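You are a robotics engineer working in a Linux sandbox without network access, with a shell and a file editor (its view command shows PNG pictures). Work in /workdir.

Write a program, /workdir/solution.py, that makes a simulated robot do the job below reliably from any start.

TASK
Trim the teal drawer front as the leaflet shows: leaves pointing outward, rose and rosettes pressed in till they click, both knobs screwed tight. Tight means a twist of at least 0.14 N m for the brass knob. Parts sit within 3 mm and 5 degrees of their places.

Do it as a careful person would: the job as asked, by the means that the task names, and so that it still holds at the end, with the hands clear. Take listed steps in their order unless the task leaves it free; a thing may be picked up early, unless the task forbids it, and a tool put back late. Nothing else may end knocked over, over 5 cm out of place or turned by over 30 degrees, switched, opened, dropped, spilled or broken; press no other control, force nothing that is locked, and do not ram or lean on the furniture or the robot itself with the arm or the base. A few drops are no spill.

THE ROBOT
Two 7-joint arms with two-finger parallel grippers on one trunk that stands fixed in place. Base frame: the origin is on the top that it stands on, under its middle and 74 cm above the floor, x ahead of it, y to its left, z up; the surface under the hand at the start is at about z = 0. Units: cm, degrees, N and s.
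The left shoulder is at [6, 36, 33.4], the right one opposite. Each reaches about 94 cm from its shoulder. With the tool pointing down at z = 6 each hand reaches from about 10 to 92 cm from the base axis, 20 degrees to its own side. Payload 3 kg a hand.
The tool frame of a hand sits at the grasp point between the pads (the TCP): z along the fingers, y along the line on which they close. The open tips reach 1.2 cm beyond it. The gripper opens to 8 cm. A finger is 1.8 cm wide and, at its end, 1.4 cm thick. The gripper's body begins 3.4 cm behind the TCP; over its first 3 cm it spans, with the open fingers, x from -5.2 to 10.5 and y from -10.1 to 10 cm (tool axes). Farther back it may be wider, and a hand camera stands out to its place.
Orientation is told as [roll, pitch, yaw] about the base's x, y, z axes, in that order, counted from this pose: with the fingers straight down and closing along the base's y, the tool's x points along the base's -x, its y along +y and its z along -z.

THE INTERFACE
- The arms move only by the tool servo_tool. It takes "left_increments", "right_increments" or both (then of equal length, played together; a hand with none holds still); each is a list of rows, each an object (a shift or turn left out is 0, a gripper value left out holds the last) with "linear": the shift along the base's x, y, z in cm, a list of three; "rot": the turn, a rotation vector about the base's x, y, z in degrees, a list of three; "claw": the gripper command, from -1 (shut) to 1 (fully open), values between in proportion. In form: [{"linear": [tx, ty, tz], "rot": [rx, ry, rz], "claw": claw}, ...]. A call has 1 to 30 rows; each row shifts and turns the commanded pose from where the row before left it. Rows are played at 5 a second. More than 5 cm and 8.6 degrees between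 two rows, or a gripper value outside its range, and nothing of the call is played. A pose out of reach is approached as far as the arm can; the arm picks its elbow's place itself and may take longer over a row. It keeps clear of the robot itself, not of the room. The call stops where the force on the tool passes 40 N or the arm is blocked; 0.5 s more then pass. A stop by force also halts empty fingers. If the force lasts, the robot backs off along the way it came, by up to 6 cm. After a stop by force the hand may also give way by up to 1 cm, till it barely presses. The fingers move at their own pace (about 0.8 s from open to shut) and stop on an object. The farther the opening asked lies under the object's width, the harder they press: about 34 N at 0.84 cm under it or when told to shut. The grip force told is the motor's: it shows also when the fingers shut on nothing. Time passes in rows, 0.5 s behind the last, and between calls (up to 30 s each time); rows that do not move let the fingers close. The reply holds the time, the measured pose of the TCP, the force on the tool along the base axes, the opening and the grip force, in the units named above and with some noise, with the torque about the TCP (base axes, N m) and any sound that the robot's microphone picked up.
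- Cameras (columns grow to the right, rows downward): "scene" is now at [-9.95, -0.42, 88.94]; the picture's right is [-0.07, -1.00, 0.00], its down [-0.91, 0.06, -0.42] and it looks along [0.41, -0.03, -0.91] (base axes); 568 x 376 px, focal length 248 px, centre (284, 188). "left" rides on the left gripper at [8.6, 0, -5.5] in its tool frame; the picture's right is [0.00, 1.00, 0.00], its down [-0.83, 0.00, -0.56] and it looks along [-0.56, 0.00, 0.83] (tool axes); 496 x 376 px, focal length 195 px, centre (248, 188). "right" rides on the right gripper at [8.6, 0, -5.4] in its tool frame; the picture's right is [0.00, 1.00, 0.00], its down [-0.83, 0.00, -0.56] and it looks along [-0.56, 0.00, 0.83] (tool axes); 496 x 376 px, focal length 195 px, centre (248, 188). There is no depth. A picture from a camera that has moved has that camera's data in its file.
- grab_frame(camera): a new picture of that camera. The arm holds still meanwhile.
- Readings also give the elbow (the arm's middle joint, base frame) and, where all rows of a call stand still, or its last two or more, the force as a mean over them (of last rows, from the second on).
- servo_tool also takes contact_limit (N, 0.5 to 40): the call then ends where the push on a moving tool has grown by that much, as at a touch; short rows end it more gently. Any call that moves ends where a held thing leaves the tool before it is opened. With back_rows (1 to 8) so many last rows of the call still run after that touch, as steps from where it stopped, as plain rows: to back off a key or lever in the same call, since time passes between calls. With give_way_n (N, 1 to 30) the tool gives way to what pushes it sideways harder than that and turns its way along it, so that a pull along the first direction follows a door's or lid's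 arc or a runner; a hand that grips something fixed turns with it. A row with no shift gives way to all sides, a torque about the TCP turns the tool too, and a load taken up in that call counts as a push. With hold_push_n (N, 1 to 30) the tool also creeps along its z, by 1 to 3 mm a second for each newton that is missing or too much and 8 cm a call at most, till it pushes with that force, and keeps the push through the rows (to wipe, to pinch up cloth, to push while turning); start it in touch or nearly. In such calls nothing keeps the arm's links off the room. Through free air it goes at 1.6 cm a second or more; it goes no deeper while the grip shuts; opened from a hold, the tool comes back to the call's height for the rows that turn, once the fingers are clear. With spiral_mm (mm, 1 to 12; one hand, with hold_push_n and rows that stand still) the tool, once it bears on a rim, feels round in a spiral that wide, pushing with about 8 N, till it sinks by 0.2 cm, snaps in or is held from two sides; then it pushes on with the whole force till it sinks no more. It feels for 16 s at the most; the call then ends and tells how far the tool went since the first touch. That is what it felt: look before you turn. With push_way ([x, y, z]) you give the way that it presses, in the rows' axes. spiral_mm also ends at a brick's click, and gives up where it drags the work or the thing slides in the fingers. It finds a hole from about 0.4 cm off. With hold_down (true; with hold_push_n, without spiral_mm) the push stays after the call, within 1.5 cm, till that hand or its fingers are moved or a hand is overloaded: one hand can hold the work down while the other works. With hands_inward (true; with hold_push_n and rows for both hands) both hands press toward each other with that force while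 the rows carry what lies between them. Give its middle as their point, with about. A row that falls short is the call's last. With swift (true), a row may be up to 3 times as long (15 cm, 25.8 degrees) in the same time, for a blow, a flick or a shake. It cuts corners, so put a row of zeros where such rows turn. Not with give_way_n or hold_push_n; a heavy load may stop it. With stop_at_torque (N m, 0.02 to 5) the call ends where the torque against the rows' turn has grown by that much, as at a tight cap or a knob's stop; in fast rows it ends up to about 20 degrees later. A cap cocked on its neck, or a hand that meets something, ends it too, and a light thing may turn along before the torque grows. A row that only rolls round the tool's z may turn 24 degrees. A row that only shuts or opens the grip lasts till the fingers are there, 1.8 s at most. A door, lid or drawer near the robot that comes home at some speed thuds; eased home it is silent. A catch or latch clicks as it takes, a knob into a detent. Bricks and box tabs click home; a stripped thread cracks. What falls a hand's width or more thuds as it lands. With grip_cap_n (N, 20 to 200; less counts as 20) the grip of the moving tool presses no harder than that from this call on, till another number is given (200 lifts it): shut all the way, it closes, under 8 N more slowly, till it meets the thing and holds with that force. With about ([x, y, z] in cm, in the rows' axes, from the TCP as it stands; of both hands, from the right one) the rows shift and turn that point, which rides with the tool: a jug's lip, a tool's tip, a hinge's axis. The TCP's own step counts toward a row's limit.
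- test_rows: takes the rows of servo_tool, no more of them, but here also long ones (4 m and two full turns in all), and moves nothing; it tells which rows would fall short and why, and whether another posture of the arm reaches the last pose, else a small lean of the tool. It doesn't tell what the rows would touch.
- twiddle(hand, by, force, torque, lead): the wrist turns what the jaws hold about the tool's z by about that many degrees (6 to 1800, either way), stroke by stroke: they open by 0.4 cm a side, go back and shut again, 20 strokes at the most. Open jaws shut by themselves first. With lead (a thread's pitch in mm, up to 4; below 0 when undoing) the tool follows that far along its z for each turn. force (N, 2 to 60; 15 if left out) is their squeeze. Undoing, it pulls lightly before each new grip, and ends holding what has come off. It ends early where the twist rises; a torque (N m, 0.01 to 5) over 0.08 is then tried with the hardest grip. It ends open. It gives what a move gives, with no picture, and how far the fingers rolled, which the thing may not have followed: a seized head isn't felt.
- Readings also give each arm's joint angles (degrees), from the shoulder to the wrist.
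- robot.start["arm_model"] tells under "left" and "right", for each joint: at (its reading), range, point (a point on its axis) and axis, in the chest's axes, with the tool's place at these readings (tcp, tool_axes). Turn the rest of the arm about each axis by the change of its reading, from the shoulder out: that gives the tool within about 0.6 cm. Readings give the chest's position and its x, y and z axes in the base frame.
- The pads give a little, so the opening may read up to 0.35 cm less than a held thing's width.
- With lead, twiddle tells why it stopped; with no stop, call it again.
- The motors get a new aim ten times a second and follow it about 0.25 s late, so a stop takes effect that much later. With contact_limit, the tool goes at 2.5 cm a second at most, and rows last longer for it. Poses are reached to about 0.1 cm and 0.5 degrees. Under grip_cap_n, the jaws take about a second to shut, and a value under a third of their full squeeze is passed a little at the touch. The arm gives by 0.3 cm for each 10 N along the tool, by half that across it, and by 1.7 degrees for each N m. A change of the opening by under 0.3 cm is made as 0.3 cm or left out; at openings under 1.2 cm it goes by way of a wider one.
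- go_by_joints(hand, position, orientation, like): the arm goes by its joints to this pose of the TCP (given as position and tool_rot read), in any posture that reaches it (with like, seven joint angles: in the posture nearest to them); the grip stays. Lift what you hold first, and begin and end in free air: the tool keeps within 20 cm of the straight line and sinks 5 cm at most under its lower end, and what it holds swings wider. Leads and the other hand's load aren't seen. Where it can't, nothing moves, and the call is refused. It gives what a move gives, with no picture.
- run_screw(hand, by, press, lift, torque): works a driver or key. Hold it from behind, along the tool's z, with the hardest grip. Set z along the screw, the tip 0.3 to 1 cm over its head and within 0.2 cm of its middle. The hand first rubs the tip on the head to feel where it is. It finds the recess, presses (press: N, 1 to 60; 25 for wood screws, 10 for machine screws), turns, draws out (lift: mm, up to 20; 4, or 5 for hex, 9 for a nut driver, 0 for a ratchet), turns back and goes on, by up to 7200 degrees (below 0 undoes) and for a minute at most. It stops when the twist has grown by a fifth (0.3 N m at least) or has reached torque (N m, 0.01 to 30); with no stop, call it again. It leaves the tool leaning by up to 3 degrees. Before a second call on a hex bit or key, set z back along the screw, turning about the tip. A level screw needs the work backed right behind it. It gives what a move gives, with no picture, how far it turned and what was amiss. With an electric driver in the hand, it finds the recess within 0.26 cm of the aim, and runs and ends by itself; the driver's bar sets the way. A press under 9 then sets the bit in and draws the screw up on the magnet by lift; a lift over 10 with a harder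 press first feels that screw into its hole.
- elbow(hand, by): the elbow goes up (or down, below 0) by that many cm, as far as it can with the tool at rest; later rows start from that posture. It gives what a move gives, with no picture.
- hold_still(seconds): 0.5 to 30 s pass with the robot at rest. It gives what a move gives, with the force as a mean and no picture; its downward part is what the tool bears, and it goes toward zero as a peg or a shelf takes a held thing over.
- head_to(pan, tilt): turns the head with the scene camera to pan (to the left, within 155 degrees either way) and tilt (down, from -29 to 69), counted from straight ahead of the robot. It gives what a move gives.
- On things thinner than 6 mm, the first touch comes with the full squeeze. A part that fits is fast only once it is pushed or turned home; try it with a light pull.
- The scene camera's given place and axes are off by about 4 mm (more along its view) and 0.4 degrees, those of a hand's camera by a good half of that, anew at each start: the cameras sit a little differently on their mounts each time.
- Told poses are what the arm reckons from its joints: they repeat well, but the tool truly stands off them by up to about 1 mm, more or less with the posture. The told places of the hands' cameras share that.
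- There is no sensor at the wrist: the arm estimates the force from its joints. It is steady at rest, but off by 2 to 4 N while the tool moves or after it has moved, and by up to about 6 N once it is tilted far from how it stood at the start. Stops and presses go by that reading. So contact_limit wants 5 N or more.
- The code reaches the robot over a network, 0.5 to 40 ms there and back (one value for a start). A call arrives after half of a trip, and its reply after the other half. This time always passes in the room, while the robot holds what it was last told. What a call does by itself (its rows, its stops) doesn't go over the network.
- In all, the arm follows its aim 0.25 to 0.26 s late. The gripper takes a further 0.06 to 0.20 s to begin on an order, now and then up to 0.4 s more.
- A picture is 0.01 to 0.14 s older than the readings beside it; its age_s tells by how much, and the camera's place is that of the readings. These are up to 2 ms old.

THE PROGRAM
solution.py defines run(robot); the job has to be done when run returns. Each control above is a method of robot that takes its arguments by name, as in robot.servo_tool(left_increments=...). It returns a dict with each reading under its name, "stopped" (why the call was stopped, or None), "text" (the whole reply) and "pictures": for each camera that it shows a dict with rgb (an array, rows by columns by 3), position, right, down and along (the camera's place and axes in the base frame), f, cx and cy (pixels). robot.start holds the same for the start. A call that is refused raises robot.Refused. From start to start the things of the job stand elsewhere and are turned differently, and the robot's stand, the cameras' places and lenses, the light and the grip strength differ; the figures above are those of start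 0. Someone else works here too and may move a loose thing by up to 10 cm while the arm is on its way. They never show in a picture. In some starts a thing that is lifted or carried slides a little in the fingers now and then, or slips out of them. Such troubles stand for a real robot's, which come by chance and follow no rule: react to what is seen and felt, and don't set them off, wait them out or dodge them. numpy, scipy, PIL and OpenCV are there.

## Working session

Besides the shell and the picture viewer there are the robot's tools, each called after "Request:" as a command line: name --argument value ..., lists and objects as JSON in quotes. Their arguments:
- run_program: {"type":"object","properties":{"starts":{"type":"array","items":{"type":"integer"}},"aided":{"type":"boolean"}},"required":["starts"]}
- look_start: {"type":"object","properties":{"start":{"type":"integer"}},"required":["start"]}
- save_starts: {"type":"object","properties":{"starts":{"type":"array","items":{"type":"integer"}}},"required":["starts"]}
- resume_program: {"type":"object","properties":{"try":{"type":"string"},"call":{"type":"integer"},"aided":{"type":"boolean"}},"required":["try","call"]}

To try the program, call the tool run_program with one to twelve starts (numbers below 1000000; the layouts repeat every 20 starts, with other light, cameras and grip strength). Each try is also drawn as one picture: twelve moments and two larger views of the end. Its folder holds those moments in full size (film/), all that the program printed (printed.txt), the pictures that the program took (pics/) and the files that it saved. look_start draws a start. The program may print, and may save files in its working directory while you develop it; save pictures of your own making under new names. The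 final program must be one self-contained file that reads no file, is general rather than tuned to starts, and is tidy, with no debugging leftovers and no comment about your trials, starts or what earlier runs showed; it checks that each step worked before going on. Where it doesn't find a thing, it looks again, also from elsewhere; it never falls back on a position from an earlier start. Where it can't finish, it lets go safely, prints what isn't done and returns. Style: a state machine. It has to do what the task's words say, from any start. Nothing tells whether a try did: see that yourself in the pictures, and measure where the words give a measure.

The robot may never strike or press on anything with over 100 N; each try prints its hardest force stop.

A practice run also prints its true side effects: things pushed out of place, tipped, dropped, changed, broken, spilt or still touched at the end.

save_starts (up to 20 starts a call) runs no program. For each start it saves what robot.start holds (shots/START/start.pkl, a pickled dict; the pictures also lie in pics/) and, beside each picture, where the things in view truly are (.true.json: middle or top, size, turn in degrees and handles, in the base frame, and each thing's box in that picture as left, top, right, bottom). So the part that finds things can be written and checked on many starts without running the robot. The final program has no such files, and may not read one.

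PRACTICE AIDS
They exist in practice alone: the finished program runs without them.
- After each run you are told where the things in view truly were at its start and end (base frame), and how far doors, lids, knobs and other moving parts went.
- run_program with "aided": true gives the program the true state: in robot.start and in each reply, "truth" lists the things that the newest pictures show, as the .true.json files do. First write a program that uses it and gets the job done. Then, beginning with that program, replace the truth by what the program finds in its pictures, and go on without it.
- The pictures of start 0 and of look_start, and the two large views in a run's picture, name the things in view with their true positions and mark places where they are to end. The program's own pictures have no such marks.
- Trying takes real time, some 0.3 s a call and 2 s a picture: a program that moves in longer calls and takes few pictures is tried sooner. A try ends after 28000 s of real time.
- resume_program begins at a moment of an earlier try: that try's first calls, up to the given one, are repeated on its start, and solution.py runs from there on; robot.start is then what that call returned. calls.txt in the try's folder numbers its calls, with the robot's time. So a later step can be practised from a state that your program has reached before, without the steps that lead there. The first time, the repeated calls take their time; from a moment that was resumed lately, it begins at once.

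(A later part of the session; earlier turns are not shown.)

```bash
cd /workdir && ls -la && wc -l src/*.py dev/*.py && cat dev/mk.sh dev/mkx.sh
```

```text
total 116
drwxr-xr-x 12 agent agent  4096 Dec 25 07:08 .
drwxr-xr-x 22 root  root   4096 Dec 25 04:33 ..
drwxr-xr-x  2 agent agent  4096 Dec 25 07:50 dev
drwxr-xr-x  2 agent agent  4096 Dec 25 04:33 pics
drwxr-xr-x 51 agent agent  4096 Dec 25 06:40 runs
drwxr-xr-x 22 agent agent  4096 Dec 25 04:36 shots
-rw-r--r--  1 agent agent 69468 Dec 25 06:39 solution.py
drwxr-xr-x  2 agent agent  4096 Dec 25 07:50 src
drwxr-xr-x  2 agent agent  4096 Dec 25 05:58 src_v1
drwxr-xr-x  2 agent agent  4096 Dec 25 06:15 src_v2
drwxr-xr-x  2 agent agent  4096 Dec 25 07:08 src_v3
drwxr-xr-x  3 agent agent  4096 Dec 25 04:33 start0
drwxr-xr-x  2 agent agent  4096 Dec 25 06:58 v
   165 src/a2_parts.py
   100 src/a_head.py
   123 src/b_kin.py
   104 src/c2_parts.py
   162 src/c3_lying.py
   152 src/c_vision.py
   193 src/d2_plan.py
   196 src/d_arm.py
   460 src/e_job.py
    37 dev/base.py
    25 dev/col2.py
    11 dev/colors.py
     6 dev/consts.py
    37 dev/data.py
    49 dev/dbg.py
    57 dev/drops.py
    20 dev/dry.py
    59 dev/exp.py
    39 dev/exp2.py
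    18 dev/g1.py
    16 dev/g2.py
    24 dev/k1.py
    32 dev/k2.py
    21 dev/kin.py
    62 dev/kin2.py
   104 dev/kin3.py
    24 dev/lib.py
    13 dev/p1.py
    33 dev/p2.py
    12 dev/s1.py
    16 dev/s2.py
    14 dev/s3.py
    33 dev/s4.py
     7 dev/s5.py
    11 dev/s6.py
    16 dev/s7.py
    11 dev/s8.py
    16 dev/show.py
    34 dev/stats.py
    21 dev/survey.py
    15 dev/t1.py
    13 dev/t2.py
    15 dev/t3.py
    20 dev/t4.py
    18 dev/t5.py
     9 dev/t6.py
     7 dev/t7.py
    11 dev/t8.py
  2641 total
cd /workdir; cat src/a_head.py src/a2_parts.py src/b_kin.py src/c_vision.py src/c2_parts.py $(ls src/c3*.py 2>/dev/null) src/d_arm.py src/d2_plan.py src/e_job.py > solution.py
[ "$1" = clean ] || cat dev/dbg.py $2 >> solution.py
python3 -c "import ast;ast.parse(open('/workdir/solution.py').read())"
cd /workdir; cat src/a_head.py src/a2_parts.py src/b_kin.py src/c_vision.py src/c2_parts.py $(ls src/c3*.py 2>/dev/null) src/d_arm.py src/d2_plan.py src/e_job.py dev/dbg.py "$@" > solution.py
python3 -c "import ast;ast.parse(open('/workdir/solution.py').read())"
```

```bash
cd /workdir && cat src/a_head.py src/a2_parts.py src/b_kin.py
```

```text
"""Trims the teal drawer front with a rose, two leaves, four rosettes, four mouldings and two knobs.

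Lengths are in cm, angles in degrees, forces in N; places are in the robot's base frame unless noted.
"""

import heapq
from contextlib import suppress
from dataclasses import dataclass, replace
from itertools import islice, product

import cv2
import numpy as np
from scipy.optimize import least_squares
from scipy.spatial import ConvexHull
from scipy.spatial.transform import Rotation as Rot

HANDS = ('left', 'right')
UP = np.array([0.0, 0.0, 1.0])
TOOL_DOWN = np.diag([-1.0, 1.0, -1.0])
FINGERTIP = 1.2
HAND_CORNERS = np.array([(0, 0, FINGERTIP), (10.6, 1.2, -5.2), (10.6, -1.2, -5.2), (10.6, 0, -8), (-5.3, 0, -4.4),
                         *product((1.9, -1.9), (10.1, -10.1), (-3.4, -11.5)), (0, -8, -18)])
MAST = (np.zeros(3), np.array([-8.0, 0, 90]), 5)

FRONT_SIZE = np.array([17.4, 36.0])
FRONT_HEIGHT = 3.3
TRAY_DEPTH = 0.6
CARRY_HEIGHT = 4.3
HOLES = np.array([(0, 0)] + [(x, s * y) for s in (1, -1) for x, y in (
    (0, 4.3), (0, 6.9), (1.8, 10), (-1.8, 10), (6, 5.8), (-6, 5.8), (6, 10), (-6, 10), (0, 15.2))])


class Trouble(Exception):
    """A step did not work out."""


def spin(yaw):
    return Rot.from_euler('z', yaw, degrees=True).as_matrix()


def turned(rotation_vector):
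    return Rot.from_rotvec(rotation_vector, degrees=True).as_matrix()


def tool_frame(yaw, lean=0.0, roll=0.0):
    """Fingers down and turned by yaw; a positive lean tips the hand toward its camera's side."""
    return Rot.from_euler('ZXY', [yaw, roll, -lean], degrees=True).as_matrix() @ TOOL_DOWN


def unit(vector):
    return vector / np.linalg.norm(vector, axis=-1, keepdims=True)


def wrap(angle, period=360.0):
    return (angle + period / 2) % period - period / 2


def floats(values):
    return [float(v) for v in values]


@dataclass
class Pose:
    """A place and a turn."""
    p: np.ndarray
    R: np.ndarray

    @staticmethod
    def upright(p, yaw):
        return Pose(np.array(p, float), spin(yaw))

    @property
    def yaw(self):
        return float(np.degrees(np.arctan2(self.R[1, 0], self.R[0, 0])))

    def __call__(self, points):
        return self.p + np.asarray(points, float) @ self.R.T

    def __matmul__(self, other):
        return Pose(self(other.p), self.R @ other.R)

    def inverse(self):
        return Pose(-self.p @ self.R, self.R.T)

    def shifted(self, by):
        return Pose(self.p + by, self.R)

    def raised(self, by):
        return self.shifted(by * UP)

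    def turn_to(self, other):
        return Rot.from_matrix(other.R @ self.R.T).as_rotvec(degrees=True)

    def toward(self, other, share):
        return Pose(self.p + share * (other.p - self.p), turned(share * self.turn_to(other)) @ self.R)

    def backed(self, by):
        return self.shifted(-by * self.R[:, 2])


# ---------------------------------------------------------------- the parts and their places

def lathe(*rings):
    """Points of a round body, from (radius, height) pairs."""
    angles = np.radians(np.arange(0, 360, 10))
    return np.array([(r * np.cos(a), r * np.sin(a), z) for r, z in rings for a in angles])


def mirrored(*points):
    return np.array([(x, side * y, z) for x, y, z in points for side in (1, -1)])


def moulding(length):
    """A bar, and the row of beads on it."""
    ends = (length / 2, -length / 2)
    beads = lathe(*[(0.38, end - np.sign(end) * 0.25) for end in ends], *[(0.15, end) for end in ends])[::3, ::-1]
    return mirrored(*product(ends, [0.7], (0, 0.9))), beads + 0.98 * UP


def sample_surface(piece, density):
    """Points spread evenly over a convex body, and the outward normals there."""
    hull = ConvexHull(piece)
    normals = hull.equations[:, :3]
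    order = np.lexsort((np.arctan2(normals[:, 1], normals[:, 0]), normals[:, 2].round(2)))
    a, b, c = np.moveaxis(piece[hull.simplices[order]], 1, 0)
    areas = np.cumsum(np.linalg.norm(np.cross(b - a, c - a), axis=1)) / 2
    faces = np.searchsorted(areas, np.arange(0.5 / density, areas[-1], 1 / density))
    u, v = (np.arange(len(faces))[:, None] * step % 1 for step in (0.7549, 0.5698))
    return a[faces] + np.sqrt(u) * ((1 - v) * (b - a)[faces] + v * (c - a)[faces]), normals[order][faces]


@dataclass(eq=False)
class Kind:
    """A sort of part. Its frame lies in its foot, midway between its pins, with x along it."""
    name: str
    pieces: tuple
    height: float
    fixing: str
    pins: tuple = (0,)
    grips: tuple = (0,)
    waist: float = 0.45
    pin_length: float = 0.8

    def __post_init__(self):
        self.body = np.vstack(self.pieces)
        self.length, self.width, _ = np.ptp(self.body, axis=0)
        self.round = len(self.pins) == 1
        self.pin_roots = np.outer(self.pins, [1.0, 0, 0])
        self.pin_bodies = [root + lathe((0.25, 0), (0.25, -self.pin_length))[::4] for root in self.pin_roots]
        self.shell = np.vstack([self.body, *self.pin_bodies] + [sample_surface(piece, 4)[0] for piece in self.pieces])
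        self.corners = self.shell[ConvexHull(self.shell).vertices]

    def pinches(self):
        """Where jaws can hold it: (point between them, line on which they close, width)."""
        x, y, z = np.eye(3)
        lines = [spin(yaw) @ y for yaw in range(0, 180, 30)] if self.round else [y]
        found = [(along * x + self.waist * z, line, self.width) for along in self.grips for line in lines]
        if self is LEAF:
            found.append((-0.25 * x + self.waist * z, x, self.length))
        elif not self.round:
            found += [(along * x + self.height / 2 * z, z, self.height) for along in (0, 3.5, -3.5)]
        return found


LEAF_RIM = ((2.2, 0.12), (1.0, 0.6), (-0.4, 1.1), (-0.9, 1.15), (-2.7, 0.5))
LEAF_BODY = mirrored(*[(x, y, z) for x, y in LEAF_RIM for z in (0, 0.8)], (1, 0.4, 1.05), (-1.4, 0.6, 1.1))
LEAF = Kind('leaf', (LEAF_BODY,), 1.2, 'set', (-1.3, 1.3), (-0.7,))
LONG = Kind('long moulding', moulding(16), 1.4, 'set', (-5.8, 5.8), (0, 2, -2, 4, -4))
SHORT = Kind('short moulding', moulding(8), 1.4, 'set', (-1.8, 1.8), (0, 1.9, -1.9, 3, -3))
ROSE = Kind('rose', (lathe((2.3, 0), (2.3, 0.9), (2.05, 1.7), (1.2, 2.45)),), 2.6, 'click')
ROSETTE = Kind('rosette', (lathe((1.5, 0), (1.5, 0.9), (1.25, 1.4), (0.7, 1.8)),), 1.9, 'click')
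KNOB_BODY = (lathe((1.1, 0), (1.1, 0.25), (0.58, 0.8)), lathe((0.58, 0.8), (0.58, 1.4)),
             lathe((0.58, 1.4), (1.5, 1.95), (1.5, 2.95), (0.8, 3.22)))
KNOB = Kind('knob', KNOB_BODY, 3.3, 'screw', waist=2.4, pin_length=0.9)
CAST_KINDS = (LEAF, LONG, SHORT, ROSE, ROSETTE)

# The leaflet's steps in their order: kind, place on the front (x across it, y along it) and turn.
LEAFLET = ((ROSE, 0, 0, 0), (LEAF, 0, -5.6, -90), (LEAF, 0, 5.6, 90),
           (ROSETTE, -6, 10, 0), (ROSETTE, -6, -10, 0), (ROSETTE, 6, 10, 0), (ROSETTE, 6, -10, 0),
           (LONG, -6, 0, 90), (LONG, 6, 0, 90), (SHORT, 0, -10, 0), (SHORT, 0, 10, 0),
           (KNOB, 0, 15.2, 0), (KNOB, 0, -15.2, 0))


@dataclass(eq=False)
class Part:
    kind: Kind
    pose: Pose

    @property
    def centre(self):
        return self.pose(self.kind.height / 2 * UP)

    @property
    def upright(self):
        return self.pose.R[2, 2] > 0.99

    def sits_in(self, berth):
        """Whether the pins are in the holes that they take at this pose."""
        off = self.pose(self.kind.pin_roots) - berth(self.kind.pin_roots)
        return self.pose.R[2, 2] > 0.97 and (np.abs(off) < [0.45, 0.45, self.kind.pin_length - 0.3]).all()

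    def distance(self, points):
        """How far points lie outside the part's footprint, seen from above."""
        reach = (self.kind.length - self.kind.width) / 2
        middle = (self.kind.body[:, 0].max() + self.kind.body[:, 0].min()) / 2
        ends = self.pose([(middle - reach, 0, 0), (middle + reach, 0, 0)])[:, :2]
        return segment_distance(np.atleast_2d(points)[:, :2], *ends) - self.kind.width / 2


def boxes(*spans):
    """Lower and upper corners, from the ranges of x, y and z."""
    return np.array(spans, float).reshape(-1, 3, 2).transpose(0, 2, 1)


def box_gaps(points, corners):
    """Signed distance of each point from each box."""
    beyond = np.maximum(corners[:, 0] - points[..., None, :], points[..., None, :] - corners[:, 1])
    return np.linalg.norm(np.maximum(beyond, 0), axis=-1) + np.minimum(beyond.max(-1), 0)


class Bench:
    """The drawer front, the parts, and what stands round the front in its frame: table, board, trays, rails, leaflet."""

    BLOCKS = boxes((-99, 99, -99, 99, -99, -FRONT_HEIGHT), (-11, 24, -43, 43, -99, -1.8),
                   (-6, 13.5, 21, 41.2, -99, -TRAY_DEPTH), (-8, 12.2, -40.7, -21.5, -99, -TRAY_DEPTH),
                   (-9.7, 9.7, -12.5, 12.5, -99, -0.7), (-6, 6, -19.2, 19.2, -99, -0.7), (-8.7, 8.7, -18, 18, -99, 0))
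    LEAFLET_FRAME = Pose(np.array([25, 0, -FRONT_HEIGHT]), turned([0, 27, 0]))
    LEAFLET_BOX = boxes((-0.5, 15, -24, 24, -2, 30))

    def __init__(self):
        self.front = Pose.upright((28, 0, FRONT_HEIGHT), 0)
        self.loose, self.seated = [], []

    @property
    def parts(self):
        return self.loose + [Part(part.kind, self.front @ part.pose) for part in self.seated]

    @property
    def ceiling(self):
        """The height above which things can be carried about."""
        return max([self.front.p[2] + CARRY_HEIGHT] + [part.centre[2] + 2.4 for part in self.loose])

    def gap(self, points):
        """How far points are from all this."""
        local = self.front.inverse()(points)
        leaflet = box_gaps(self.LEAFLET_FRAME.inverse()(local), self.LEAFLET_BOX)[..., 0]
        return np.minimum(box_gaps(local, self.BLOCKS).min(-1), leaflet)

    def above(self, tool, load):
        """The tool raised till it and its load, given as points in its frame, clear all parts."""
        return tool.raised(self.ceiling - tool(np.vstack([HAND_CORNERS, load]))[:, 2].min())

    def level(self, points):
        """Height of the surface under points."""
        under = box_gaps(self.front.inverse()(points)[..., :2], self.BLOCKS[..., :2]) < 0
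        return self.front.p[2] + np.where(under, self.BLOCKS[:, 1, 2], -FRONT_HEIGHT).max(-1)

    def hit(self, eye, rays):
        """Where rays from eye first meet the blocks; far away if they miss them."""
        local = (rays @ self.front.R + 1e-9).astype(np.float32)
        nearest = np.full(rays.shape[:-1], 300, np.float32)
        for low, high in (self.BLOCKS - self.front.inverse()(eye)).astype(np.float32):
            enter, leave = np.minimum(low / local, high / local).max(-1), np.maximum(low / local, high / local).min(-1)
            nearest = np.where((0 < enter) & (enter < leave), np.minimum(nearest, enter), nearest)
        return eye + nearest[..., None] * rays
# ---------------------------------------------------------------- the arm's model

def segment_distance(points, a, b):
    t = np.clip((points - a) @ (b - a) / max((b - a) @ (b - a), 1e-9), 0, 1)
    return np.linalg.norm(points - a - t[:, None] * (b - a), axis=1)


class Chain:
    """Kinematics of one arm, for choosing postures and joint paths."""

    JOINT_MARGINS = np.array([12, 10, 12, 4, 5, 4, 10.0])
    SEEDS = ((20, 0, 125, 0, 35), (15, -45, 155, -145, -20), (15, 45, 155, 145, -20), (20, 0, 130, 0, 105),
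             (20, 0, 130, 80, 80), (20, 0, 130, -80, 80), (30, 0, 110, 145, 45), (30, 0, 110, -145, 45))

    def __init__(self, model, chest, bench):
        self.at = np.array(model['at'], float)
        self.low, self.high = np.array(model['range'], float).T
        self.points = np.array(model['point']) + chest
        self.axes = unit(np.array(model['axis'], float))
        self.cross = np.array([np.cross(np.eye(3), a) for a in self.axes])
        self.cross_squared = self.cross @ self.cross
        self.tool = Pose(np.array(model['tcp']) + chest, Rot.from_matrix(np.array(model['tool_axes']).T).as_matrix())
        self.shoulder = self.points[0]
        self.obstacles, self.bench = [MAST], bench

    def forward(self, q):
        """The tool's pose, and a point on each joint's axis with that axis."""
        angles = np.radians(q - self.at)[:, None, None]
        turns = np.eye(3) + np.sin(angles) * self.cross + (1 - np.cos(angles)) * self.cross_squared
        R, t = np.eye(3), np.zeros(3)
        points, axes = np.empty((7, 3)), np.empty((7, 3))
        for i in range(7):
            points[i], axes[i] = R @ self.points[i] + t, R @ self.axes[i]
            R = R @ turns[i]
            t = points[i] - R @ self.points[i]
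        return Pose(t, R) @ self.tool, points, axes

    def jacobian(self, q):
        tool, joints, axes = self.forward(q)
        return tool, np.vstack([np.cross(axes, tool.p - joints).T, 20 * axes.T])

    def limbs(self, q):
        """Capsules (two ends and a radius) round column, shoulder, upper arm, elbow, forearm and wrist."""
        tool, joints, axes = self.forward(q)
        shoulder, upper, elbow, wrist = joints[[0, 2, 3, 4]]
        return [(shoulder * [1, 1, 0], shoulder, 7), (shoulder - 6.5 * axes[1], shoulder + 6.5 * axes[1], 6.5),
                (shoulder, upper, 6), (elbow - 6 * axes[3], elbow + 6 * axes[3], 6.5), (elbow, wrist, 7),
                (tool(-24 * UP), tool(-12 * UP), 5.5)]

    def clearance(self, q):
        """Least gap from hand and forearm to the arm's own root and the obstacles, and from its wrist to the bench."""
        tool, joints, axes = self.forward(q)
        elbow, wrist = joints[[3, 4]]
        forearm = unit(elbow - wrist)
        balls = np.vstack([tool(HAND_CORNERS), tool(np.outer([-8, -16, -24], UP)),
                           wrist - 8.5 * axes[5] + np.outer([0, 7, 14], forearm), wrist + 6 * axes[5], elbow])
        radii = np.r_[np.full(len(HAND_CORNERS), 1.0), np.full(3, 5.5), np.full(4, 4.5), 10]
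        gaps = [(segment_distance(balls, a, b) - radius - radii)[:-1] for a, b, radius in self.limbs(q)[:3]]
        gaps += [segment_distance(balls, a, b) - radius - radii for a, b, radius in self.obstacles]
        gaps.append(self.bench.gap(balls[-7:]) - radii[-7:] - 1.5)
        return min(gap.min() for gap in gaps)

    def strain(self, q):
        """Cost of a posture: near its joints' ends, a singularity or an obstacle, or with the elbow swung out."""
        ends = (np.exp((self.low - q) / self.JOINT_MARGINS) + np.exp((q - self.high) / self.JOINT_MARGINS)).sum()
        swung = 1e-5 * q[2] ** 2 + (q[1] * np.sin(np.radians(q[2])) / 45) ** 2
        stiffness = np.linalg.svd(self.jacobian(q)[1], compute_uv=False)[-1]
        return 3 * ends + swung + (3 / (stiffness + 0.3)) ** 2 + np.exp(min(5, (2.7 - self.clearance(q)) / 1.2))

    def solve(self, goal, seed, easing=0):
        """Joint angles near seed for a tool pose, eased along the self-motion; None if out of reach."""
        q = np.clip(seed, self.low + 1, self.high - 1)
        stride = 6.0
        for _ in range(40 + 3 * easing):
            tool, jacobian = self.jacobian(q)
            error = np.r_[goal.p - tool.p, 20 * np.radians(tool.turn_to(goal))]
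            size = np.linalg.norm(error)
            damped = jacobian @ jacobian.T + (0.01 + 0.3 * size) * np.eye(6)
            step = np.degrees(jacobian.T @ np.linalg.solve(damped, error))
            step /= max(1, np.abs(step).max() / 15)
            if size < 0.3 and easing and stride > 1:
                easing -= 1
                free = np.linalg.svd(jacobian)[2][6] * stride
                best = min((0, 1, -1), key=lambda way: self.strain(q + step + way * free))
                step += best * free
                stride *= 1 if best else 0.5
            elif size < 0.01:
                return q
            q = np.clip(q + step, self.low + 0.5, self.high - 0.5)
        return None

    def follow(self, q, *goals):
        """The postures of straight moves from posture q through the goals; none if the arm falls short."""
        path = [q]
        for goal in goals:
            start = self.forward(path[-1])[0]
            count = int(max(np.linalg.norm(goal.p - start.p) / 2.5, np.linalg.norm(start.turn_to(goal)) / 10)) + 1
            for step in range(1, count + 1):
                path.append(self.solve(start.toward(goal, step / count), path[-1]))
                if path[-1] is None or np.abs(path[-1] - path[-2]).max() > 25:
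                    return []
        return path

    def effort(self, path):
        return max(map(self.strain, path), default=np.inf)

    def stations(self, hover, work):
        """(strain, posture) at hover, best first, for an arm that is to go straight on to work."""
        offset = work(-20 * UP) - self.shoulder
        bearing = np.degrees(np.arctan2(offset[1], offset[0])) * self.axes[0][2]
        seeds = [np.array([bearing - twist, lean, twist, *rest, 0.0]) for lean, twist, *rest in self.SEEDS]
        found = []
        for seed in sorted(seeds, key=lambda q: -self.forward(q)[0].R[:, 2] @ work.R[:, 2])[:3]:
            tool, _, axes = self.forward(seed)
            middle = (self.low[6] + self.high[6]) / 2
            seed[6] = middle + wrap(tool.turn_to(work) @ axes[6] - middle)
            q = self.solve(hover.toward(work, 0.5), seed, easing=25)
            if q is not None and not (abs(q[4]) > 90 and q[1] < 0):
                path = self.follow(q, work, hover)
                found += [(self.effort(path), path[-1])] if path else []
        return sorted(found, key=lambda station: station[0])
```

```bash
cd /workdir && cat src/d_arm.py src/d2_plan.py
```

```text
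# ---------------------------------------------------------------- moving

WORST_STRAIN = 12


class Link:
    """The robot, with its newest readings."""

    def __init__(self, robot):
        self.robot = robot
        self.reading = robot.start
        self.snaps = 0

    def call(self, control, **arguments):
        reply = getattr(self.robot, control)(**arguments)
        if 'left_position' in reply:
            self.reading = reply
        self.snaps += 'snap' in reply['text'].partition('heard')[2].split('\n')[0]
        return reply

    def picture(self, camera):
        return self.call('grab_frame', camera=camera)['pictures'][camera]


class Arm:
    """One arm with its gripper and hand camera."""

    LIFTS = ((0, 0), (0, -8), (-8, -8), (0, -16), (-8, -16), (-8, -28))

    def __init__(self, link, side, bench):
        self.link, self.side, self.bench = link, side, bench
        self.sign = 1 if side == 'left' else -1
        start = link.robot.start
        self.chain = Chain(start['arm_model'][side], np.array(start['chest position']), bench)
        self.camera = self.pose.inverse() @ camera_pose(start['pictures'][side])
        self.rest = Pose(np.array([34.0, 42 * self.sign, 52]), TOOL_DOWN)
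        self.rest_posture = self.chain.stations(self.rest, self.rest)[0][1]
        self.mount, self.bias = np.zeros(6), np.zeros(3)
        self.load = np.empty((0, 3))
        self.aim = self.rest

    def read(self, name):
        return np.array(self.link.reading[f'{self.side}_{name}'], float)

    @property
    def pose(self):
        turn = Rot.from_euler('xyz', self.read('tool_rot'), degrees=True)
        return Pose(self.read('position'), turn.as_matrix() @ TOOL_DOWN)

    @property
    def posture(self):
        return self.read('joint angles')

    def near(self, goal, distance, angle):
        return np.linalg.norm(goal.p - self.pose.p) < distance and np.linalg.norm(self.pose.turn_to(goal)) < angle

    def look(self):
        return View(self.link.picture(self.side), self.mount, self.bias)

    def facing(self, spot, turn, distance):
        """The tool pose with this turn whose camera has a spot, that far away, in the clear part of its picture."""
        return Pose(spot - turn @ self.camera(distance * unit(np.array([0, -0.3, 1]))), turn)

    def order(self, control, may_stop=False, **arguments):
        """Makes a call that moves the arm, and returns its reply."""
        reply = self.link.call(control, **arguments)
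        if len(self.load) and (self.read('finger_gap') < 0.5 or 'left the tool' in (reply['stopped'] or '')):
            self.load = self.load[:0]
            raise Trouble(f'the part slipped out of the {self.side} hand')
        if reply['stopped'] and not may_stop:
            raise Trouble(f"the {self.side} arm was stopped: {reply['stopped']}")
        return reply

    def servo(self, rows, **options):
        for first in range(0, len(rows), 30):
            reply = self.order('servo_tool', **{f'{self.side}_increments': rows[first:first + 30]}, **options)
            if reply['stopped']:
                break
        return reply

    def move(self, goal, stride=1.0, share=1.0, **options):
        """Straight toward goal, by stride cm a row."""
        shift, turn = share * (goal.p - self.pose.p), share * self.pose.turn_to(goal)
        count = int(max(np.linalg.norm(shift) / stride, np.linalg.norm(turn) / 6)) + 1
        return self.servo([{'linear': floats(shift / count), 'rot': floats(turn / count)}] * count, **options)

    def settle(self, goal, stride=1.0):
        """Straight to goal through free air, and then corrected for what the arm leaves over."""
        self.move(goal, stride)
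        for _ in range(2):
            if not self.near(goal, 0.07, 0.45):
                self.move(goal, share=0.5)
        if not self.near(goal, 0.4, 2):
            raise Trouble(f'the {self.side} arm falls short of {np.round(goal.p)}')

    def touch(self, goal, stride=0.1, force=6):
        """Slowly toward goal; tells whether something stopped the tool."""
        return bool(self.move(goal, stride, contact_limit=force, may_stop=True)['stopped'])

    def press(self, force, rows=3, **options):
        return self.servo([{}] * rows, hold_push_n=force, push_way=[0, 0, -1], may_stop=True, **options)['text']

    def jaws(self, opening):
        """Sets the gripper's opening, and returns the one that it reaches."""
        if opening:
            self.load = self.load[:0]
        self.servo([{'claw': float(np.clip(opening / 4 - 1, -1, 1))}], may_stop=True)
        return float(self.read('finger_gap'))

    def withdraw(self, opening):
        """Lets go and backs out till the hand is above the parts; opens wider where the fingers catch."""
        out = UP if self.pose.R[2, 2] < -0.6 else -self.pose.R[:, 2]
        for more in (0, 1, 2):
            self.jaws(opening + more)
            if not self.touch(self.pose.shifted(2 * out), 0.5, 12):
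                return self.move(self.pose.shifted(out * max(3, self.bench.above(self.pose, self.load).p[2] - self.pose.p[2])))
        raise Trouble(f'the {self.side} hand does not come free')

    def hazard(self, way):
        """By how much a joint path comes nearer than its ends to the things on the bench or to the robot itself."""
        path = np.vstack([np.linspace(a, b, int(np.abs(b - a).max() / 8) + 2) for a, b in zip(way, way[1:])])
        corners = np.array([self.chain.forward(q)[0](np.vstack([HAND_CORNERS, self.load])) for q in path])
        margins = (corners[..., 2].min(1) - self.bench.ceiling,
                   self.bench.gap(corners).min(1) - 3,
                   np.array([self.chain.clearance(q) for q in path]) - 2)
        return sum(max(0, min(0, m[0], m[-1]) - 0.3 - m.min()) for m in margins)

    def routes(self, stations):
        """Joint paths to the given postures, straight or arched upward, the best first."""
        here, found = self.posture, []
        for strain, there in stations:
            for rank, (shoulder, elbow) in enumerate(self.LIFTS):
                lift, lead = np.array([0, shoulder, 0, elbow, 0, 0, 0]), 0.15 * (there - here)
                way = [here, here + lift + lead, there + lift - lead, there] if rank else [here, there]
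                cost = strain + 5 * self.hazard(way) + np.abs(there - here).max() / 200 + 0.1 * rank
                found.append((cost, way))
        return [way for _, way in sorted(found, key=lambda route: route[0])]

    def hop(self, there, goal=None):
        """By the joints to a posture, in halves where the tool would swing wide or the move is refused."""
        here = self.posture
        halfway, span = (here + there) / 2, np.abs(there - here).max()
        goal = goal or self.chain.forward(there)[0]
        if np.linalg.norm(self.chain.forward(halfway)[0].p - (self.pose.p + goal.p) / 2) < 8:
            angles = Rot.from_matrix(goal.R @ TOOL_DOWN).as_euler('xyz', degrees=True)
            try:
                self.order('go_by_joints', hand=self.side, position=floats(goal.p), orientation=floats(angles),
                           like=floats(there))
                return True
            except self.link.robot.Refused:
                if span < 8:
                    return False
        return self.hop(halfway) and np.abs(self.posture - halfway).max() < 0.45 * span and self.hop(there, goal)

    def porch(self, pose):
        """The pose moved away from the other arm's column, near which joint moves are refused."""
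        outward = (pose.p - self.chain.shoulder * [1, -1, 1]) * [1, 1, 0]
        return pose.shifted(unit(outward) * max(0, 29 - np.linalg.norm(outward)))

    def glide(self, hover, work, strain):
        """Straight to hover, if that way is free and ends in a posture not much worse than the best one."""
        path = self.chain.follow(self.posture, hover)
        onward = path and self.chain.follow(path[-1], work)
        if not onward or self.hazard(path) or self.chain.effort(path + onward) > strain + 3:
            return False
        self.move(hover, 2.5, may_stop=True)
        return self.near(hover, 0.5, 3) and bool(self.chain.follow(self.posture, work))

    def travel(self, hover, work):
        """Through free air above the things to hover, in a posture that leads straight on to work."""
        self.aim = work
        stations = [station for station in self.chain.stations(hover, work) if station[0] < WORST_STRAIN]
        if not stations:
            raise Trouble(f'the {self.side} arm does not reach {np.round(work.p)}')
        if len(self.load) and self.glide(hover, work, stations[0][0]):
            return
        if not self.near(self.porch(self.pose), 1, 1):
            self.move(self.porch(self.pose), 2.5)
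        ways_in = [(strain, self.chain.follow(q, self.porch(hover))) for strain, q in stations]
        goal = self.porch(hover) if all(path for _, path in ways_in) else hover
        stations = stations if goal is hover else [(strain, path[-1]) for strain, path in ways_in]
        for choice in range(3):
            way = self.routes(stations)[choice]
            if all(self.hop(q) for q in way[1:-1]) and self.hop(way[-1], goal):
                if not self.near(hover, 0.5, 3):
                    self.move(hover, 2.5)
                return
            if self.glide(hover, work, stations[0][0]):
                return
        raise Trouble(f'the {self.side} arm finds no way to {np.round(hover.p)}')

    def park(self):
        if not self.near(self.rest, 3, 10):
            self.travel(self.rest, self.rest)


# ---------------------------------------------------------------- planning

JAW_ROOM = 1.3
HAND_BODY = boxes((-1.9, 1.9, -10.1, 10.1, -7, -3.4), (-2.6, 2.6, -10.1, 10.1, -11.5, -7),
                  (-5.3, -2, -1.7, 1.7, -8.1, -4.4), (7.5, 10.6, -1.2, 1.2, -8, -5.2), (2, 8, -0.6, 0.6, -9.8, -7),
                  (-4.6, 4.6, -9.3, 4.6, -20, -11))
PAD_SPOTS = np.array([(x, 0, z) for x in (0, 0.5, -0.5) for z in (0.2, 0.55, 0.9, 1.05, 1.2)])
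PAD_COSTS = 0.4 * PAD_SPOTS[:, 2] + 0.5 * np.abs(PAD_SPOTS[:, 0]) + 3 * np.maximum(PAD_SPOTS[:, 2] - 0.9, 0)
MEETING_PLACE = np.array([40.0, 0, 22])


def hand_boxes(width):
    """The room that the hand needs to close on something this wide, in the tool's frame and with margins."""
    inner, opened = width / 2 + 0.3, (width + JAW_ROOM) / 2
    finger = boxes((-1.15, 1.15, inner, opened + 1.65, -0.8, FINGERTIP + 0.14),
                   (-1.35, 1.35, inner + 0.3, opened + 3, -3.4, -0.6))
    return np.vstack([finger, np.sort(finger * [1, -1, 1], axis=1), HAND_BODY + [[-0.6], [0.6]]])


def lattice(corners):
    """Points that fill boxes, closely along the boxes' short sides."""
    return np.vstack([list(product(*[np.linspace(a, b, int((b - a) / 2) + 3) for a, b in box.T])) for box in corners])


def ranked(options, limit=25):
    """(cost, result) of the options, cheapest first.

    An option is a generator that yields the terms of its cost, the quick ones first, and returns its result.
    """
    heap = [(0.0, 0, number, option) for number, option in enumerate(options)]
    while heap:
        cost, depth, number, option = heapq.heappop(heap)
        try:
            cost += next(option)
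        except StopIteration as end:
            yield cost, end.value
        else:
            if cost < limit:
                heapq.heappush(heap, (cost, depth - 1, number, option))


@dataclass
class Hold:
    """How an arm holds a part: the tool's pose in the part's frame, and the width between the jaws."""
    arm: Arm
    grip: Pose
    width: float

    def load(self, kind):
        return self.grip.inverse()(kind.corners)

    def hover(self, kind, pose):
        return self.arm.bench.above(pose @ self.grip, self.load(kind))


@dataclass
class Plan:
    """How a part gets from its start to a berth, maybe handed over to a second hold at a meeting pose."""
    part: Part
    start: Pose
    hold: Hold
    berth: Pose = None
    second: Hold = None
    meeting: Pose = None
    to_seat: bool = False
    in_place: bool = False


class Planner:
    """Chooses arms, holds and berths among the parts on the bench, and shuns the tool poses that have failed."""

    def __init__(self, arms, bench):
        self.arms, self.bench = arms, bench
        self.failures = []
        self.hands, self.known = {}, {}

    def hand(self, width):
        if width not in self.hands:
            self.hands[width] = hand_boxes(width), lattice(hand_boxes(width))
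        return self.hands[width]

    def holds(self, kind, pose, arms, leans):
        """(cost, hold, the part's pose once the jaws have squared it) for a part that lies so."""
        for (middle, line, width), side in product(kind.pinches(), (1, -1)):
            x, y, z = pose.R @ line * side
            yaw, roll = np.degrees([np.arctan2(-x, y), np.arcsin(np.clip(z, -1, 1))])
            excess = roll - np.clip(roll, -12, 12)
            squared = turned(-excess * spin(yaw)[:, 0]) @ pose.R
            start = Pose(pose(middle) - squared @ middle, squared)
            for lean, arm in product(leans, arms) if abs(excess) < 35 else ():
                cost = 0.05 * (abs(lean) + abs(roll)) + (excess / 10) ** 2 + 0.4 * abs(middle[0]) + (line[0] == 1)
                yield cost, Hold(arm, Pose(middle, pose.R.T @ tool_frame(yaw, lean, roll)), width), start

    def crowding(self, part, pose, hold):
        """By how much the hand comes too near the bench or the parts, for each spot of the pads on the part."""
        tool = pose @ hold.grip
        corners, filling = self.hand(hold.width)
        clutter = [other.pose(other.kind.shell) for other in self.bench.parts if other is not part]
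        clutter = tool.inverse()(np.vstack(clutter + [pose(part.kind.shell)]))
        clutter = clutter[np.linalg.norm(clutter, axis=1) < 14]
        clutter = clutter[box_gaps(clutter, corners).min(1) < 1.3]
        filling = filling[self.bench.gap(tool(filling)) < 1.3]
        gaps = (box_gaps(clutter + PAD_SPOTS[:, None], corners).min((1, 2), initial=0),
                self.bench.gap(tool(filling - PAD_SPOTS[:, None])).min(1, initial=0))
        return -np.minimum(*gaps)

    def fitted(self, part, hold, *poses):
        """(cost, hold) with the best spot of the pads on the part, for a hand that has to fit at these poses."""
        costs = PAD_COSTS + 20 * np.abs(PAD_SPOTS[:, 0]) * (part.kind is KNOB)
        costs += 15 * sum(self.crowding(part, pose, hold) for pose in poses)
        return costs.min(), Hold(hold.arm, hold.grip.shifted(-hold.grip.R @ PAD_SPOTS[costs.argmin()]), hold.width)

    def station(self, arm, hover, work):
        """(cost, posture) of the best posture at hover that leads on to work."""
        key = arm.side, *np.round(np.r_[work.p / 0.7, 20 * work.R.ravel()])
            strain, posture = next(iter(arm.chain.stations(hover, work)), (np.inf, None))
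            self.known[key] = max(0, strain - 1.3) if strain < WORST_STRAIN else np.inf, posture
        failed = sum(arm is other and np.linalg.norm(work.p - tool.p) < 1.5 and np.linalg.norm(work.turn_to(tool)) < 20
                     for other, tool in self.failures)
        return self.known[key][0] + 3 * failed, self.known[key][1]

    def standing(self, kind, hold, pose):
        return self.station(hold.arm, hold.hover(kind, pose), pose @ hold.grip)

    def carrying(self, cost, part, start, hold, berth):
        yield cost + 0.05 * np.degrees(np.arccos(np.clip(-(berth @ hold.grip).R[2, 2], -1, 1)))
        cost, hold = self.fitted(part, hold, start, berth)
        yield cost
        yield self.standing(part.kind, hold, berth)[0]
        cost, posture = self.standing(part.kind, hold, start)
        yield cost
        path = hold.arm.chain.follow(posture, hold.hover(part.kind, berth), berth @ hold.grip)
        yield np.clip(hold.arm.chain.effort(path) - cost - 2.5, 0, 1.5)
        return Plan(part, start, hold, berth)

    def direct(self, parts, berths, arms, leans):
        """(cost, plan) for one arm to take one of the parts to one of the berths, best first."""
        return ranked(self.carrying(cost, part, start, hold, berth) for part in parts
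                      for cost, hold, start in self.holds(part.kind, part.pose, arms, leans) for berth in berths)

    def picking(self, cost, part, start, hold):
        yield cost
        cost, hold = self.fitted(part, hold, start)
        yield cost
        yield self.standing(part.kind, hold, start)[0]
        return Plan(part, start, hold)

    def clash(self, first, second):
        """By how much two hands on one part get in each other's way, also while one of them comes or goes."""
        worst = 0
        for a, b in ((first, second), (second, first)):
            for back in (0, 1.5, 3):
                gaps = box_gaps((a.grip.inverse() @ b.grip.backed(back))(self.hand(b.width)[1]), self.hand(a.width)[0])
                worst = max(worst, -gaps.min())
        return worst

    def meeting(self, first, second, roll):
        """The option of meeting with the hands side by side and the part turned by roll about the line between them."""
        a, b = first.grip.R, second.grip.R
        across = unit(a[:, 2] - b[:, 2])
        down = a[:, 2] + b[:, 2] - 0.2 * a[:, 0]
        down = unit(down - (down @ across) * across)
        way = np.array([0, -first.arm.sign, 0])
        turn = turned([0, roll, 0]) @ np.array([way, -UP, np.cross(way, -UP)]).T @ [across, down, np.cross(across, down)]
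        pose = Pose(MEETING_PLACE, turn)
        yield abs(roll) / 90
        for hold in (first, second):
            yield self.station(hold.arm, (pose @ hold.grip).backed(7), pose @ hold.grip)[0]
        return pose

    def receiving(self, cost, plan, hold, berth):
        yield cost
        cost, hold = self.fitted(plan.part, hold, berth)
        yield cost
        yield 20 * self.clash(plan.hold, hold)
        yield self.standing(plan.part.kind, hold, berth)[0]
        meetings = ranked(self.meeting(plan.hold, hold, roll) for roll in (0, 30, -30, 70, -70, 120, -120, 180))
        cost, meeting = next(meetings, (np.inf, None))
        yield cost
        return Plan(plan.part, plan.start, plan.hold, berth, hold, meeting)

    def relayed(self, part, berths, leans):
        """(cost, plan) for one arm to pick a part up as it lies, and the other to take it over and set it upright."""
        holds, found = self.holds(part.kind, part.pose, self.arms, leans), []
        for first_cost, plan in islice(ranked(self.picking(cost, part, start, hold) for cost, hold, start in holds), 16):
            other = [arm for arm in self.arms if arm is not plan.hold.arm]
            options = (self.receiving(cost, plan, hold, berth) for berth in berths
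                       for cost, hold, _ in self.holds(part.kind, berth, other, (0, 15, -15)))
            found += [(first_cost + cost, whole) for cost, whole in islice(ranked(options, 10), 1)]
        yield from sorted(found, key=lambda option: option[0])
```

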